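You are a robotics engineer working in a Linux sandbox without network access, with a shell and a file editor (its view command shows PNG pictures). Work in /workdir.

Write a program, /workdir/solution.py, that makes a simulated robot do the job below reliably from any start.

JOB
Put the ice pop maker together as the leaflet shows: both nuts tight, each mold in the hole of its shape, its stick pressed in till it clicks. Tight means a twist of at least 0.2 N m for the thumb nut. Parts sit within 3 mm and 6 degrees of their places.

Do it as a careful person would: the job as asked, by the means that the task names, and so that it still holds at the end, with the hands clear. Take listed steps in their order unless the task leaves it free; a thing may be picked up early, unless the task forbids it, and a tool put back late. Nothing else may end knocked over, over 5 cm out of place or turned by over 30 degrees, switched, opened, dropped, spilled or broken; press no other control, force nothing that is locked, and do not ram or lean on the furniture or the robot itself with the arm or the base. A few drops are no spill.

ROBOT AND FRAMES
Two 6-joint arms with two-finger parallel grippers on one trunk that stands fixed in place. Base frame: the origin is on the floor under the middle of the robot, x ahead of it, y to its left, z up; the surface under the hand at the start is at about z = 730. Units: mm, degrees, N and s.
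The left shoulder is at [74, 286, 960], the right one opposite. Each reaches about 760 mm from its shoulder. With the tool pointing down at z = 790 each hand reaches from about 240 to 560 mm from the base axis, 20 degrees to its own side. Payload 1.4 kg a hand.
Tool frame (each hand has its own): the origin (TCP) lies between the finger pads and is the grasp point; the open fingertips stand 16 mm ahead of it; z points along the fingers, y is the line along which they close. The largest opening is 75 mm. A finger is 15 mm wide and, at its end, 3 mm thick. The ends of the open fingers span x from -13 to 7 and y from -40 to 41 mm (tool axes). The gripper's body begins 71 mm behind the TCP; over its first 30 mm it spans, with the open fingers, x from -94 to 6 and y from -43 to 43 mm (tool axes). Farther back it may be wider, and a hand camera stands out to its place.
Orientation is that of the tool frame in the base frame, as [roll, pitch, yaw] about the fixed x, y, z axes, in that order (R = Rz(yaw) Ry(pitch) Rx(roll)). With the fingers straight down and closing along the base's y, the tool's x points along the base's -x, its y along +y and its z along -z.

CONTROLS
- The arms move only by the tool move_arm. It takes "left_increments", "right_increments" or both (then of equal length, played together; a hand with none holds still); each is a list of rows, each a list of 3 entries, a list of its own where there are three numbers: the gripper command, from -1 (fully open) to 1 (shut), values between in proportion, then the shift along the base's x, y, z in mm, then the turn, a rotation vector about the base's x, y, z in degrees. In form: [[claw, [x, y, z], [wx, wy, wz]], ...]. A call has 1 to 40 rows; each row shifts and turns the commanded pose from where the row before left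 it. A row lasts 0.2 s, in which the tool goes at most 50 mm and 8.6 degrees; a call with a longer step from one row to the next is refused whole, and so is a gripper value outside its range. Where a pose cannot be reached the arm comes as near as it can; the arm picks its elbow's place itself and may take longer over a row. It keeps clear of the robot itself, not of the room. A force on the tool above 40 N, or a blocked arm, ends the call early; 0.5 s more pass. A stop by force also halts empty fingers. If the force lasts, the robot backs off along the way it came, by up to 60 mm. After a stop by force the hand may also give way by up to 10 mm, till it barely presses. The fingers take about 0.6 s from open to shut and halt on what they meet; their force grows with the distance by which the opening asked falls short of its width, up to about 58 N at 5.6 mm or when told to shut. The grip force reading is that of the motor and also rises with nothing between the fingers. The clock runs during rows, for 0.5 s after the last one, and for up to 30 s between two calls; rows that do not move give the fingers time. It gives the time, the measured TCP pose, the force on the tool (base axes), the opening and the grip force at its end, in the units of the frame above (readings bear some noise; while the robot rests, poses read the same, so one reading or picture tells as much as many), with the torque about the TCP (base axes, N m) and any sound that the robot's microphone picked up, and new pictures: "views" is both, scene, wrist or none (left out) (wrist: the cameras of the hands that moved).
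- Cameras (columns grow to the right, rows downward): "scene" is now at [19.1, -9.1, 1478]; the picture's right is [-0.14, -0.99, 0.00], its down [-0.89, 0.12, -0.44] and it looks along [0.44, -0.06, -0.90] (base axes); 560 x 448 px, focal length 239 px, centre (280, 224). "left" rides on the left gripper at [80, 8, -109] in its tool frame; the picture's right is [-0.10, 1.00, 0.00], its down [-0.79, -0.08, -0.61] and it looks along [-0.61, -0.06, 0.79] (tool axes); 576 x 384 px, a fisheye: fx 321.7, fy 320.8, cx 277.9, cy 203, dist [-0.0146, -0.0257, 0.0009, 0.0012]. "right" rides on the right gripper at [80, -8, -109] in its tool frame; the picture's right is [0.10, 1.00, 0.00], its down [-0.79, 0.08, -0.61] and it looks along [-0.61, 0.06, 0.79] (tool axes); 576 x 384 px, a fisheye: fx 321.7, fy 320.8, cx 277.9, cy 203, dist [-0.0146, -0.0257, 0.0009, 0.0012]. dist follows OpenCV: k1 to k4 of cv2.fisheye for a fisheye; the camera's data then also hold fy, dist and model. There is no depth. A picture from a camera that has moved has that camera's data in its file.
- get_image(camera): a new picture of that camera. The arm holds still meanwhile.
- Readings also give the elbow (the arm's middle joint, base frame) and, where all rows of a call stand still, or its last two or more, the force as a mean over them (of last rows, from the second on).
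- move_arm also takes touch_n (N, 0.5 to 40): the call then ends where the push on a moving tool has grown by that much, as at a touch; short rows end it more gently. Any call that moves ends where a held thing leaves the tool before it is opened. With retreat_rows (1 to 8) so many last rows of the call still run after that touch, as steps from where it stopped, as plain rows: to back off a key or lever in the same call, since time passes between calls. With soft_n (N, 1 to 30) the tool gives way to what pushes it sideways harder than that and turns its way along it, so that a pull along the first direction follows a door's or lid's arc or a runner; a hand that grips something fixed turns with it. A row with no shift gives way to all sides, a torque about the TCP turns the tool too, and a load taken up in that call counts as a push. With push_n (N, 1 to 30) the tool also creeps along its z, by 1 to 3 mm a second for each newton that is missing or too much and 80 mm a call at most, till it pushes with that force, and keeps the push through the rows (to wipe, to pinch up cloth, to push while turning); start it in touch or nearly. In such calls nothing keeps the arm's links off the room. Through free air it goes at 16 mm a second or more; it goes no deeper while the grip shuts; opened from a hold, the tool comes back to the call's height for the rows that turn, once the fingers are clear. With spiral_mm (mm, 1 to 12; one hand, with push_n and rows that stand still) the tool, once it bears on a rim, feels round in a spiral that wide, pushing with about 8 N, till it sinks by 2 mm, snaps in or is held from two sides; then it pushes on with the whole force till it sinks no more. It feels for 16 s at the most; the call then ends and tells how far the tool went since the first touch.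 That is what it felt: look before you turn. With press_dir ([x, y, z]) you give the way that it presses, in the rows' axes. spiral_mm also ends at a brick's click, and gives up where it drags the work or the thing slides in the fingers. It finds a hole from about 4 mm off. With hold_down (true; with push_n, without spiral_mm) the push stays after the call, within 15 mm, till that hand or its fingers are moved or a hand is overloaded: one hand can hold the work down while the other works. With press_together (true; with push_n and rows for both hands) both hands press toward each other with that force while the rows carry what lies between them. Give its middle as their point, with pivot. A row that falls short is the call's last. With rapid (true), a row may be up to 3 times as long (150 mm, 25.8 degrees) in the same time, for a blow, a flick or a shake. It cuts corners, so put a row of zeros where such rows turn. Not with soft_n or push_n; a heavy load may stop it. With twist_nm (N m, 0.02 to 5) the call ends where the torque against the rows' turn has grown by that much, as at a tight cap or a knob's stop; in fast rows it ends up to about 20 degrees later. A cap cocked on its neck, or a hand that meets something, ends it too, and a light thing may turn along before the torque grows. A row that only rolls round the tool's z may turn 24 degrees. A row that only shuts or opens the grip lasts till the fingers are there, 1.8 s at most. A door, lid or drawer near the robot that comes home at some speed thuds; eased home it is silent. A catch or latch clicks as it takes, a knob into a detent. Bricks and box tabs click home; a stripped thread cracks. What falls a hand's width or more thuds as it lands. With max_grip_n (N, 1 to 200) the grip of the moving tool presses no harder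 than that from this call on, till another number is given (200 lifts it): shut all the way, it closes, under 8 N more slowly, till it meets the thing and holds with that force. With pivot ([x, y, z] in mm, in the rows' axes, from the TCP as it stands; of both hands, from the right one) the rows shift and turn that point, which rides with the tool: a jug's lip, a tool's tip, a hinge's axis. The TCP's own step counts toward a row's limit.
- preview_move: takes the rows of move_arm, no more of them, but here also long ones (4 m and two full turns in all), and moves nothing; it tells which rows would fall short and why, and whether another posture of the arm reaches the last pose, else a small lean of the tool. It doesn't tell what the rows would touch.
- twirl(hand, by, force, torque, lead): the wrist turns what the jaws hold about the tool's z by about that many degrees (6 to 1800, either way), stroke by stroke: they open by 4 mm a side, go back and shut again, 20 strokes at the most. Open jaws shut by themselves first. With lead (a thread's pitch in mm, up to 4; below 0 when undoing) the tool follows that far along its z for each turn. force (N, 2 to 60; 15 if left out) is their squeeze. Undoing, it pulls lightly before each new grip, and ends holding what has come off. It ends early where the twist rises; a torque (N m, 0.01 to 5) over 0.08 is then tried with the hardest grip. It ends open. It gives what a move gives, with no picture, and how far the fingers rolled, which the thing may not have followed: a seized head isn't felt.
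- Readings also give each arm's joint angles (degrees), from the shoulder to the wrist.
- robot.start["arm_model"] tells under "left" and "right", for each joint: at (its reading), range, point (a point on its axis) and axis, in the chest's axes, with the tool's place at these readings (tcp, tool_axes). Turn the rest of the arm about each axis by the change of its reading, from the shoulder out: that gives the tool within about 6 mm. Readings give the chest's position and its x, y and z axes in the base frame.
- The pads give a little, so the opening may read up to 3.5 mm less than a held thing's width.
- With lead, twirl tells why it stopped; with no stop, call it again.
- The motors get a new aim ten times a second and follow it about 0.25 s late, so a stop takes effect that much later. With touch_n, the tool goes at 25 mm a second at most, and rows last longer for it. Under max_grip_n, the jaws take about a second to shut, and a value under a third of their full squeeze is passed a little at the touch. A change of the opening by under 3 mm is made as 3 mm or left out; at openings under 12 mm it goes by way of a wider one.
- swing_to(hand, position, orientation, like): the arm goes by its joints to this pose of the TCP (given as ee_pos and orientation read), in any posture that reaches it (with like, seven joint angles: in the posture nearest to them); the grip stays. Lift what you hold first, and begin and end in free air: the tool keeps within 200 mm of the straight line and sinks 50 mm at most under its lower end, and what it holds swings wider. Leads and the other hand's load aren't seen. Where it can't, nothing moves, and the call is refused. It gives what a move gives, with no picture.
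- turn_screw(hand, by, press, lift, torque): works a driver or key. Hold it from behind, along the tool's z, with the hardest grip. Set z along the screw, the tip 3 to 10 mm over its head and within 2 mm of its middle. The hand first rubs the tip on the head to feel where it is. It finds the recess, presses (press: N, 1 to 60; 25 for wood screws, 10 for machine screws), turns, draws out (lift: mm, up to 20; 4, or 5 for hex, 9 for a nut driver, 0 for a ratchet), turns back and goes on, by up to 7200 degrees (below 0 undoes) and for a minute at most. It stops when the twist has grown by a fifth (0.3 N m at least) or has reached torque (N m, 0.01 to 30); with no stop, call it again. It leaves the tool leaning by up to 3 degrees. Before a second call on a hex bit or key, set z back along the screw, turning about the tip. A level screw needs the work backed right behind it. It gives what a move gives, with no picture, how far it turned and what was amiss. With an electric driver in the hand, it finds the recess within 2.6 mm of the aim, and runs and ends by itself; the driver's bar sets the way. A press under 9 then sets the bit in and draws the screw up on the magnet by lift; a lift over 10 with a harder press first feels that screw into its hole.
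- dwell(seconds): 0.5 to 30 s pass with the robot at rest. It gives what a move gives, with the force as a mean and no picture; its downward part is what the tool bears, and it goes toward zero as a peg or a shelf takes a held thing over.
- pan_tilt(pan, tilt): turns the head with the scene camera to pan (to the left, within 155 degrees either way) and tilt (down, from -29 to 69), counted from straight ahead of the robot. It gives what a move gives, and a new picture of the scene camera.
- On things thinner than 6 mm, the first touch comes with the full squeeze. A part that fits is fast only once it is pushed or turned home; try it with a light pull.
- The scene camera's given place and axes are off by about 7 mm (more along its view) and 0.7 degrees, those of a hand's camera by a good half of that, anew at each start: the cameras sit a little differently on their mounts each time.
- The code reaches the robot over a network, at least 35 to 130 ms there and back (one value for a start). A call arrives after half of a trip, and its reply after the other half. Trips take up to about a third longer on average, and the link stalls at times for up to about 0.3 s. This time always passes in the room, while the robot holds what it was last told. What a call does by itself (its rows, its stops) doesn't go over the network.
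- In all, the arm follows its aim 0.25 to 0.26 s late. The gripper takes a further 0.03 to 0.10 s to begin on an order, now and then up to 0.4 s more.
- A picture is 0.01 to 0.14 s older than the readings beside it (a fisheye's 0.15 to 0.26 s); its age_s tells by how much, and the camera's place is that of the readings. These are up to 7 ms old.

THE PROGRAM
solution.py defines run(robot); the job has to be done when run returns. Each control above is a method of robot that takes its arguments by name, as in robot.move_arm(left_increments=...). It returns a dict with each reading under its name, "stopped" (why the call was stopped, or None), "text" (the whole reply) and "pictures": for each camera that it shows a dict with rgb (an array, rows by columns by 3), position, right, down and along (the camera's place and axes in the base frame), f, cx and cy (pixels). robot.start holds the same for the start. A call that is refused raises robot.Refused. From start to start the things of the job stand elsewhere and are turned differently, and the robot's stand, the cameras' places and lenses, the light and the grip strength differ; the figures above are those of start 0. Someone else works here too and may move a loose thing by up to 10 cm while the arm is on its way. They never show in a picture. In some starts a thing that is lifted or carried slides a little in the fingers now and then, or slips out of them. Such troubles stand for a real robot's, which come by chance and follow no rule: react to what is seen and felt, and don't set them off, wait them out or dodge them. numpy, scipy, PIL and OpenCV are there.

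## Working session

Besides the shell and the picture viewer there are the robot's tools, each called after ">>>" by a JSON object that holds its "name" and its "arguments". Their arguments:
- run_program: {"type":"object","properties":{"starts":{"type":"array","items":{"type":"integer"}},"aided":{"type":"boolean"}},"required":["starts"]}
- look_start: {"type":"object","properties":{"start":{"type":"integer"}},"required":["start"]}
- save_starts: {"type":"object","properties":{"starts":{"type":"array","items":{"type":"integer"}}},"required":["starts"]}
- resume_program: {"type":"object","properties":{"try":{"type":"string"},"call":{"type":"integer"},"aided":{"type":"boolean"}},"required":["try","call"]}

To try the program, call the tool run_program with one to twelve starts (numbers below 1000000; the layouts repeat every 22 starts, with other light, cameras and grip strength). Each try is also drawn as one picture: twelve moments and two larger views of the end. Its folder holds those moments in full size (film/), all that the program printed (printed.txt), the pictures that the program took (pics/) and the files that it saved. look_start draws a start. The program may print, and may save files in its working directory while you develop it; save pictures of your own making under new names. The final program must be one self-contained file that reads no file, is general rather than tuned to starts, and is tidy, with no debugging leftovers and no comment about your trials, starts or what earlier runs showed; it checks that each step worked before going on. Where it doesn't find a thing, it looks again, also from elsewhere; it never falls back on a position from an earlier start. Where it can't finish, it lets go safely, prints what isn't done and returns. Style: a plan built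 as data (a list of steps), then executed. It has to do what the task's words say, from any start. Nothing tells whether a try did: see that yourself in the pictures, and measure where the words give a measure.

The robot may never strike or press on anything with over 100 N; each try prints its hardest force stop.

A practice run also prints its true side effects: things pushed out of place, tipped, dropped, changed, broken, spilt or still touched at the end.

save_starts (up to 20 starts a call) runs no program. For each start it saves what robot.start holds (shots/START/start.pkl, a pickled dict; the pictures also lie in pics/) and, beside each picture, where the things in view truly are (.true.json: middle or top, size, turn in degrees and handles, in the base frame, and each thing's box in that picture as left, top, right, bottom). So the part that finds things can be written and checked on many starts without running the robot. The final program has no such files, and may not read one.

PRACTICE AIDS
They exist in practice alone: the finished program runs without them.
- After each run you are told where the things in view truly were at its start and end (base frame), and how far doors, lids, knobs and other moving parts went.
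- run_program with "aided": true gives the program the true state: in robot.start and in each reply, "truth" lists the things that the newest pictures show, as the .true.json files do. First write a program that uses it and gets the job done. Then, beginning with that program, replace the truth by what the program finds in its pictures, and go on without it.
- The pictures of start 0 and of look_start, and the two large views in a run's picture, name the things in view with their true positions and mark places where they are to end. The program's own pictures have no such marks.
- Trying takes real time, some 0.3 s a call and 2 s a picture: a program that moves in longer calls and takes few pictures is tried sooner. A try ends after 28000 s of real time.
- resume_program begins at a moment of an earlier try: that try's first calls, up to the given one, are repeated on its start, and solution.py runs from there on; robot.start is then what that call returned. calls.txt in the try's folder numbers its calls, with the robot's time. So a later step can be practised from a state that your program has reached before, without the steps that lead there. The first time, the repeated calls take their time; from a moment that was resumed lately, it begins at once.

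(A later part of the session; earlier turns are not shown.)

```bash
cd /workdir; ls; ls src dev runs; wc -l src/*.py
```

```text
dev
pics
runs
shots
solution.py
src
start0
v
dev:
X0.pkl
ba.pkl
ba.py
ba2.pkl
ba2.py
cams4.pkl
cams5.pkl
cat.py
colours.pkl
e1.py
e2.py
e3.py
fing.py
kin.py
lib.py
m0.py
m1.py
mont.py
show.py
t1.py
t10.py
t11.py
t12.py
t13.py
t14.py
t15.py
t16.py
t17.py
t18.py
t19.py
t2.py
t3.py
t4.py
t5.py
t6.py
t7.py
t8.py
t9.py
vis.py
vw.py
xlib.py

runs:
002_start1
004_start0
005_start0
005_start21
005_start8
006_start0

src:
a_geom.py
b_shapes.py
b_things.py
c_camera.py
d_world.py
e_find.py
  151 src/a_geom.py
  140 src/b_shapes.py
   97 src/b_things.py
  174 src/c_camera.py
  308 src/d_world.py
  165 src/e_find.py
 1035 total
```

```bash
cd /workdir; cat src/a_geom.py src/b_shapes.py src/b_things.py
```

```text
"""Assembles the ice pop maker: stands, plate, nuts, molds and sticks, in the leaflet's order.

Every picture refines one estimate of the arms' errors and of the parts' poses, by fitting models
of the parts to their edges. Grasps and paths are chosen against that estimate.
Units are mm, degrees and N; a pose is a 4 x 4 matrix.
"""
import copy
import functools
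import itertools
import math

import cv2
import numpy as np
from scipy.spatial import ConvexHull
from scipy.spatial.transform import Rotation

# ------------------------------------------------------------------ poses and arm kinematics

RAD = math.pi / 180
X, Y, Z = np.eye(3)
DOWN = np.diag([-1.0, 1.0, -1.0])
HANDS = ("left", "right")
SIDE = {"left": -1, "right": 1}
OTHER = {"left": "right", "right": "left"}
ARM_FOOT = {hand: np.array([60.0, -300.0 * side, 960.0]) for hand, side in SIDE.items()}
JOINT_RANGE = np.array([[-148, 173], [-30, 118], [2, 160], [-88, 88], [2, 178], [-118, 118]], float)
UPPER_ARM, FOREARM, WRIST = 264.0, np.array([245.0, 0.0, 60.0]), 74.0
WRIST_TO_TCP = np.array([44.0, 0.0, 166.3])
FULL_OPEN = 75.0


def norm(v):
    return np.sqrt((np.asarray(v) ** 2).sum(-1))


def unit(v):
    return v / np.maximum(norm(v), 1e-12)[..., None]


def skew(v):
    return np.array([[0.0, -v[2], v[1]], [v[2], 0.0, -v[0]], [-v[1], v[0], 0.0]])


def turn(rotation_vector):
    return cv2.Rodrigues(np.asarray(rotation_vector, float) * RAD)[0]


def turn_of(R):
    return Rotation.from_matrix(R).as_rotvec(degrees=True)


def rot(axis, degrees):
    """Turns about a unit axis, for one angle or an array of them."""
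    a, K = np.asarray(degrees, float)[..., None, None] * RAD, skew(axis)
    return np.eye(3) + np.sin(a) * K + (1 - np.cos(a)) * (K @ K)


def pose(R=np.eye(3), at=(0, 0, 0)):
    T = np.zeros(np.broadcast_shapes(np.shape(R)[:-2], np.shape(at)[:-1]) + (4, 4))
    T[..., :3, :3], T[..., :3, 3], T[..., 3, 3] = R, at, 1
    return T


def invert(T):
    R = np.swapaxes(T[..., :3, :3], -1, -2)
    return pose(R, -(R @ T[..., :3, 3:])[..., 0])


def apply(T, points):
    """Points (3, or n x 3) as moved by a pose, or by each of an array of poses."""
    points = np.asarray(points, float)
    if points.ndim == 1:
        return T[..., :3, :3] @ points + T[..., :3, 3]
    return points @ np.swapaxes(T[..., :3, :3], -1, -2) + T[..., None, :3, 3]


def shifted(T, by):
    return pose(T[..., :3, :3], T[..., :3, 3] + by)


def twist(change, about=np.zeros(3)):
    """The pose that shifts by change[:3] and turns by change[3:] about a point."""
    R = turn(change[3:])
    return pose(R, change[:3] + about - R @ about)


def carried(change_about, about):
    """The matrix that restates a small shift and turn about one point as one about another."""
    return np.block([[np.eye(3), skew(change_about - about) * RAD], [np.zeros((3, 3)), np.eye(3)]])


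def in_axes(R):
    return np.kron(np.eye(2), R)


def gap(A, B):
    """The shift and the turn that lead from pose A to pose B."""
    return B[:3, 3] - A[:3, 3], turn_of(B[:3, :3] @ A[:3, :3].T)


def between(A, B, mm, degrees):
    """Poses along the straight way from A to B, B included, at most mm and degrees apart."""
    shift, rotation = gap(A, B)
    n = max(1, math.ceil(max(norm(shift) / mm, norm(rotation) / degrees)))
    return [pose(turn(rotation * i / n) @ A[:3, :3], A[:3, 3] + shift * i / n) for i in range(1, n + 1)]


def angle(a, b):
    return math.degrees(math.acos(np.clip(unit(a) @ unit(b), -1, 1)))


def azimuth(v):
    return math.degrees(math.atan2(v[1], v[0]))


def links(hand, q):
    """At joint angles q (... x 6): the tool's pose, a point on each joint's axis, and the axes."""
    side = SIDE[hand]
    swing, lift, elbow, bend, lean, roll = np.moveaxis(q, -1, 0)
    R1 = rot(Z, side * swing)
    R4 = R1 @ rot(Y, lift + elbow + bend - 180)
    tool = R4 @ rot(X, -side * (lean - 90)) @ rot(Z, -side * roll) @ DOWN
    steps = [ARM_FOOT[hand] + 0 * R1[..., 0], 20 * R1[..., 0], UPPER_ARM * (R1 @ rot(Y, lift))[..., 2],
             R1 @ rot(Y, lift + elbow - 90) @ FOREARM, -WRIST * R4[..., 2], 0 * R1[..., 0]]
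    points = np.cumsum(np.stack(steps, -2), -2)
    axes = np.stack([side * R1[..., 2], *[R1[..., 1]] * 3, -side * R4[..., 0], side * tool[..., 2]], -2)
    return pose(tool, points[..., 5, :] + tool @ WRIST_TO_TCP), points, axes


def joints(hand, T):
    """Joint angles for tool poses (... x 4 x 4), and the degrees left to the nearest limit."""
    side, R = SIDE[hand], T[..., :3, :3]
    wrist = T[..., :3, 3] - R @ WRIST_TO_TCP - ARM_FOOT[hand]
    swing = np.arctan2(wrist[..., 1], wrist[..., 0])
    c, s = np.cos(swing)[..., None], np.sin(swing)[..., None]
    M = R @ DOWN
    out, across, up = c * M[..., 0, :] + s * M[..., 1, :], c * M[..., 1, :] - s * M[..., 0, :], M[..., 2, :]
    pitch = np.arctan2(out[..., 2], up[..., 2])
    lean = np.arcsin(np.clip(-across[..., 2], -1, 1))
    roll = np.arctan2(across[..., 0], across[..., 1])
    reach = np.hypot(wrist[..., 0], wrist[..., 1]) + WRIST * np.sin(pitch) - 20
    rise = wrist[..., 2] + WRIST * np.cos(pitch)
    fore = norm(FOREARM)
    cosine = (reach ** 2 + rise ** 2 - UPPER_ARM ** 2 - fore ** 2) / (2 * UPPER_ARM * fore)
    bend = np.arccos(np.clip(cosine, -1, 1))
    lift = np.arctan2(reach, rise) - np.arctan2(fore * np.sin(bend), UPPER_ARM + fore * np.cos(bend))
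    elbow = bend + math.atan2(FOREARM[2], FOREARM[0])
    q = np.stack([side * swing, lift, elbow, (pitch - lift - elbow) % (2 * math.pi) - math.pi,
                  math.pi / 2 - side * lean, -side * roll], -1) / RAD
    room = np.minimum(q - JOINT_RANGE[:, 0], JOINT_RANGE[:, 1] - q).min(-1)
    return q, np.minimum(room, np.where(cosine < 1, bend / RAD - 14, -14 - 100 * (cosine - 1)))
# ------------------------------------------------------------------ shapes


def ring(length, width, radius, z, centre=(0, 0)):
    """A level rectangle with rounded corners, anticlockwise."""
    radius = min(radius, length / 2, width / 2)
    count = 1 if radius == 0 else 8 if radius == length / 2 else 5
    arcs = []
    for k, (sx, sy) in enumerate(((1, 1), (-1, 1), (-1, -1), (1, -1))):
        a = (k + np.linspace(0, 1, count)) * math.pi / 2
        arcs.append(np.c_[sx * (length / 2 - radius) + radius * np.cos(a) + centre[0],
                          sy * (width / 2 - radius) + radius * np.sin(a) + centre[1], np.full(count, z)])
    points = np.vstack(arcs)
    return points[norm(points - np.roll(points, 1, 0)) > 1e-6]


def slab(length, width, low, high, radius=0, centre=(0, 0)):
    return np.vstack([ring(length, width, radius, low, centre), ring(length, width, radius, high, centre)])


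def block(xs, ys, zs):
    return np.array(list(itertools.product(xs, ys, zs)), float)


def strew(a, b, step):
    """Points along the segment from a to b, and the share of a step that each stands for."""
    count = max(1, round(norm(b - a) / step))
    return a + (b - a) * ((np.arange(count) + 0.5) / count)[:, None], norm(b - a) / count / step


def scattered(points, count):
    """The indices of so many points that lie far from each other."""
    chosen, apart = [], np.full(len(points), np.inf)
    for _ in range(count):
        chosen.append(apart.argmax())
        apart = np.minimum(apart, norm(points - points[chosen[-1]]))
    return chosen


class Solid:
    """A convex solid, given by its corners."""

    def __init__(self, corners):
        self.hull = ConvexHull(corners)
        self.corners = corners[self.hull.vertices]
        keep = np.unique(np.round(self.hull.equations / (1, 1, 1, 30), 3), axis=0, return_index=True)[1]
        self.normals, self.offsets = self.hull.equations[keep, :3], self.hull.equations[keep, 3]
        self.low, self.high = self.corners.min(0), self.corners.max(0)
        self.centre = (self.low + self.high) / 2
        self.radius = norm(self.corners - self.centre).max()

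    def distance(self, points):
        return (points @ self.normals.T + self.offsets).max(-1)

    def skin(self, count):
        """Points spread evenly over the faces, and their normals."""
        triangles = self.hull.points[self.hull.simplices]
        sides = triangles[:, 1:] - triangles[:, :1]
        areas = np.cumsum(norm(np.cross(sides[:, 0], sides[:, 1])) / 2)
        face = np.searchsorted(areas, (np.arange(count) + 0.5) / count * areas[-1])
        mix = np.arange(count)[:, None] * (0.754878, 0.569840) % 1
        mix = np.where(mix.sum(1, keepdims=True) > 1, 1 - mix, mix)
        return triangles[face, 0] + (mix[..., None] * sides[face]).sum(1), self.hull.equations[face, :3]

    def creases(self):
        hull = self.hull
        for face, (corners, neighbours) in enumerate(zip(hull.simplices, hull.neighbors)):
            for k, other in enumerate(neighbours):
                n1, n2 = hull.equations[face, :3], hull.equations[other, :3]
                if other > face and n1 @ n2 < 0.9995:
                    yield hull.points[corners[k - 1]], hull.points[corners[k - 2]], n1, n2


class Shape:
    """A union of convex solids. Rims outline pockets; holes go through the first solid."""

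    def __init__(self, colour, solids, rims=(), holes=(), step=3.0):
        self.colour, self.step = colour, step
        self.solids = [Solid(corners) for corners in solids]
        self.corners = np.vstack([solid.corners for solid in self.solids])
        self.low, self.high = self.corners.min(0), self.corners.max(0)
        self.centre = (self.low + self.high) / 2
        self.radius = norm(self.corners - self.centre).max()
        self.holes = [Solid(np.vstack([loop + 50 * Z, loop - 50 * Z])) for loop in holes]
        edges = [(k, *crease) for k, solid in enumerate(self.solids) for crease in solid.creases()]
        loops = [(loop, Z) for loop in (*rims, *holes)]
        loops += [(loop * (1, 1, 0) + self.solids[0].low * Z, -Z) for loop in holes]
        for loop, face in loops:
            edges += [(-1, a, b, face, unit(np.cross(Z, b - a))) for a, b in zip(loop, np.roll(loop, -1, 0))]
        rows = []
        for owner, a, b, n1, n2 in edges:
            points, share = strew(a, b, step)
            rows.append(np.c_[points, np.tile(np.r_[unit(b - a), n1, n2, share, owner], (len(points), 1))])
        rows = np.vstack(rows)
        for k, solid in enumerate(self.solids):
            rows = rows[(solid.distance(rows[:, :3]) > 0.05) | (rows[:, 13] == k) | (rows[:, 13] < 0)]
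        self.points, self.tangents, self.faces_a, self.faces_b = np.split(rows[:, :12], 4, axis=1)
        self.shares = rows[:, 12]

    @functools.lru_cache(maxsize=None)
    def skin(self, count):
        """Points spread evenly over the outside, their normals, and the area that each stands for."""
        area = sum(solid.hull.area for solid in self.solids) / count / 12
        points, normals = map(np.vstack, zip(*(solid.skin(round(solid.hull.area / area)) for solid in self.solids)))
        outside = (self.distance(points + 0.2 * normals, 1) > 0) & (self.distance(points, 1) < 0.1)
        points, normals = points[outside], normals[outside]
        chosen = scattered(np.c_[points, 3 * normals], count)
        return points[chosen], normals[chosen], area * len(points) / count

    def depth(self, eye, rays, swell=-0.15):
        """How far unit rays from the eye go before they meet the shape."""
        depth = np.full(len(rays), np.inf)
        for k, solid in enumerate(self.solids):
            to_centre = solid.centre - eye
            i = np.flatnonzero(to_centre @ to_centre - (rays @ to_centre) ** 2 < (solid.radius + swell + 1) ** 2)
            if not len(i):
                continue
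            slope = rays[i] @ solid.normals.T
            cut = (swell - solid.normals @ eye - solid.offsets) / np.where(abs(slope) < 1e-9, 1e-9, slope)
            enter = np.where(slope < -1e-9, cut, 0).max(1).clip(0)
            leave = np.where(slope < -1e-9, np.inf, cut).min(1)
            hit = enter < leave
            i, enter, leave = i[hit], enter[hit], leave[hit]
            near, far = eye + rays[i] * enter[:, None], eye + rays[i] * leave[:, None]
            for hole in self.holes if k == 0 else ():
                enter[np.maximum(hole.distance(near), hole.distance(far)) < 0] = np.inf
            depth[i] = np.minimum(depth[i], enter)
        return depth

    def distance(self, points, within):
        """The distance of points from the shape, where that is less than within."""
        distance = np.full(len(points), float(within))
        for k, solid in enumerate(self.solids):
            i = np.flatnonzero(((points > solid.low - within) & (points < solid.high + within)).all(1))
            if len(i):
                own = solid.distance(points[i])
                for hole in self.holes if k == 0 else ():
                    own = np.maximum(own, -hole.distance(points[i]))
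                distance[i] = np.minimum(distance[i], own)
        return distance
# ------------------------------------------------------------------ the things and the robot

TABLE = 730.0
FORMS = {"round": ("red", 40, 40, 20), "square": ("yellow", 36, 36, 8), "flat": ("green", 48, 26, 8)}
HOLES = [(form, side * np.array([x, 43.0, 0])) for form, x in (("round", 66), ("square", 0), ("flat", -66))
         for side in (1, -1)]
STUD_X, SOCKET_FLOOR, SOCKET_TOP, STAND_TOP, STUD_TOP, PLATE_TOP = 118.0, 21.0, 35.0, 71.0, 88.0, 5.0
COLLAR, MOLD_TOP, PLUG, CAP, STICK_TOP, NUT_TOP = 72.2, 89.0, 55.4, 62.4, 108.0, 18.5
BOARD_TOP, RACK_TOP = 8.0, 71.4
RACK_HOLES = [np.array([x, y, RACK_TOP]) for x in (-75, 0, 75) for y in (15, 90)]


def section(form, grown, z, centre=(0, 0)):
    length, width, radius = FORMS[form][1:]
    return ring(length + 2 * grown, width + 2 * grown, radius + grown, z, centre)


def loft(form, *levels):
    return np.vstack([section(form, grown, z) for grown, z in levels])


def mold_shape(form):
    solids = [loft(form, (-4.6, 0), (0, COLLAR)), loft(form, (0, COLLAR), (0, MOLD_TOP)),
              loft(form, (4, COLLAR), (4, COLLAR + 2.7))]
    return Shape(FORMS[form][0], solids, rims=[section(form, -2.1, MOLD_TOP)])


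def stick_shape(form):
    outline = [(7.6, CAP + 4)] + [(2.8 + 7.8 * math.cos(a), 99.9 + 7.8 * math.sin(a))
                                  for a in np.linspace(0, math.pi / 2, 5)]
    handle = np.vstack([block((-x, x), (-5.5, 5.5), (z,)) for x, z in outline])
    plug = loft(form, (-4.7, PLUG), (-3, PLUG + 2.5), (-3, CAP))
    return Shape(FORMS[form][0], [slab(10, 3, 0, PLUG), plug, loft(form, (2, CAP), (2, CAP + 4)), handle])


def plate_shape():
    return Shape("white", [slab(272, 154, 0, PLATE_TOP, 12), slab(46, 10, PLATE_TOP, 22)],
                 rims=[ring(6.8, 6.8, 3.4, PLATE_TOP, (x, 0)) for x in (STUD_X, -STUD_X)],
                 holes=[section(form, 0.5, PLATE_TOP, at) for form, at in HOLES], step=4)


def base_shape():
    body = [ring(280 - 2 * inset, 160 - 2 * inset, max(7 - inset, 0.5), z)
            for inset, low in ((0, 9), (1.2, 4.5), (4.5, 1.2), (9, 0)) for z in (low, 22.5 - low)]
    sockets = [(x, 0) for x in (STUD_X, -STUD_X)]
    return Shape("sky", [np.vstack(body)] + [slab(21, 65, 22.5, SOCKET_TOP, 0, at) for at in sockets],
                 rims=[ring(14, 58, 0, SOCKET_TOP, at) for at in sockets])


def rack_shape():
    solids = [slab(288.5, 269, 0, BOARD_TOP), block((-110, 110), (-20, 125), (RACK_TOP - 4.5, RACK_TOP))]
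    solids += [block((102 * end, 110 * end), (-20, 125), (BOARD_TOP, RACK_TOP - 4.5)) for end in (1, -1)]
    solids += [slab(66.8, 22.5, BOARD_TOP, 20.4, 0, (x, -80)) for x in (0, 95)]
    return Shape("wood", solids, rims=[ring(14.6, 14.6, 7.3, RACK_TOP, at) for at in RACK_HOLES], step=5)


SHAPES = {
    "base": base_shape(),
    "plate": plate_shape(),
    "rack": rack_shape(),
    "board": Shape("wood", [slab(288.5, 278.5, 0, BOARD_TOP)], step=5),
    "leaflet": Shape("white", [np.vstack([block((0, 4), (-210, 210), (2,)), block((157, 161), (-210, 210), (260,))])],
                     step=10),
    "stand": Shape("white", [slab(12.2, 56, 0, STAND_TOP), slab(5, 5, STAND_TOP, STUD_TOP, 2.5)]),
    "nut": Shape("blue", [slab(25, 25, 0, NUT_TOP, 12.5)]),
    **{form + " mold": mold_shape(form) for form in FORMS},
    **{form + " stick": stick_shape(form) for form in FORMS},
}
FURNITURE = ("base", "rack", "board", "plate", "leaflet")
PARTS = [kind for kind in SHAPES if kind not in FURNITURE]


def finger_shape(side):
    """A finger in the tool's frame, its pad in the plane y = 0."""
    levels = [block(xs, (side * inner, side * outer), (z,)) for z, xs, inner, outer in (
        (15.5, (-4.5, 5.8), 0, 2.6), (12.5, (-8.5, 5.9), 0, 3.3), (-7.6, (-23, 5.1), 0, 7.2),
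        (-33, (-53.2, 7), 3.1, 14.8), (-47, (-85, 7.5), 4, 21), (-66, (-94, 8), 4, 23))]
    return Shape("dark", [np.vstack(pair) for pair in zip(levels, levels[1:])], step=1.5)


ARM_BALL = 44.0
FINGERS = {side: finger_shape(side) for side in (1, -1)}
PALM = Shape("dark", [block((-94, 6), (-44, 44), (-84, -58)), block((-94, -74), (-20, 20), (-106, -84)),
                      slab(60, 60, -170, -84, 30, (-44, 0))], step=8)
CAMERA = Shape("dark", [block((62, 96), (-25, 25), (-134, -99)), block((-20, 62), (-16, 16), (-128, -108))], step=8)
PLATFORM = Shape("dark", [block((-80, 163), (-425, 425), (800, 872)), slab(80, 80, 872, 1500, 40, (-26, 0))], step=50)


def arm_balls(hand, q):
    """The centres of balls that fill an arm, each of radius ARM_BALL."""
    _, points, axes = links(hand, q)
    foot, shoulder, elbow, bend, wrist, _ = np.moveaxis(points, -2, 0)
    along = unit(bend - elbow)
    knuckle = elbow + 58 * np.cross(along, axes[..., 1, :]) + 14 * along
    spans = ((foot - 60 * Z, shoulder, 2), (shoulder, elbow, 8), (elbow, knuckle, 2), (knuckle, bend, 8),
             (bend, wrist, 3), (wrist, wrist + 45 * SIDE[hand] * axes[..., 4, :], 2))
    return np.concatenate([np.linspace(a, b, count, axis=-2) for a, b, count in spans], -2)
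```

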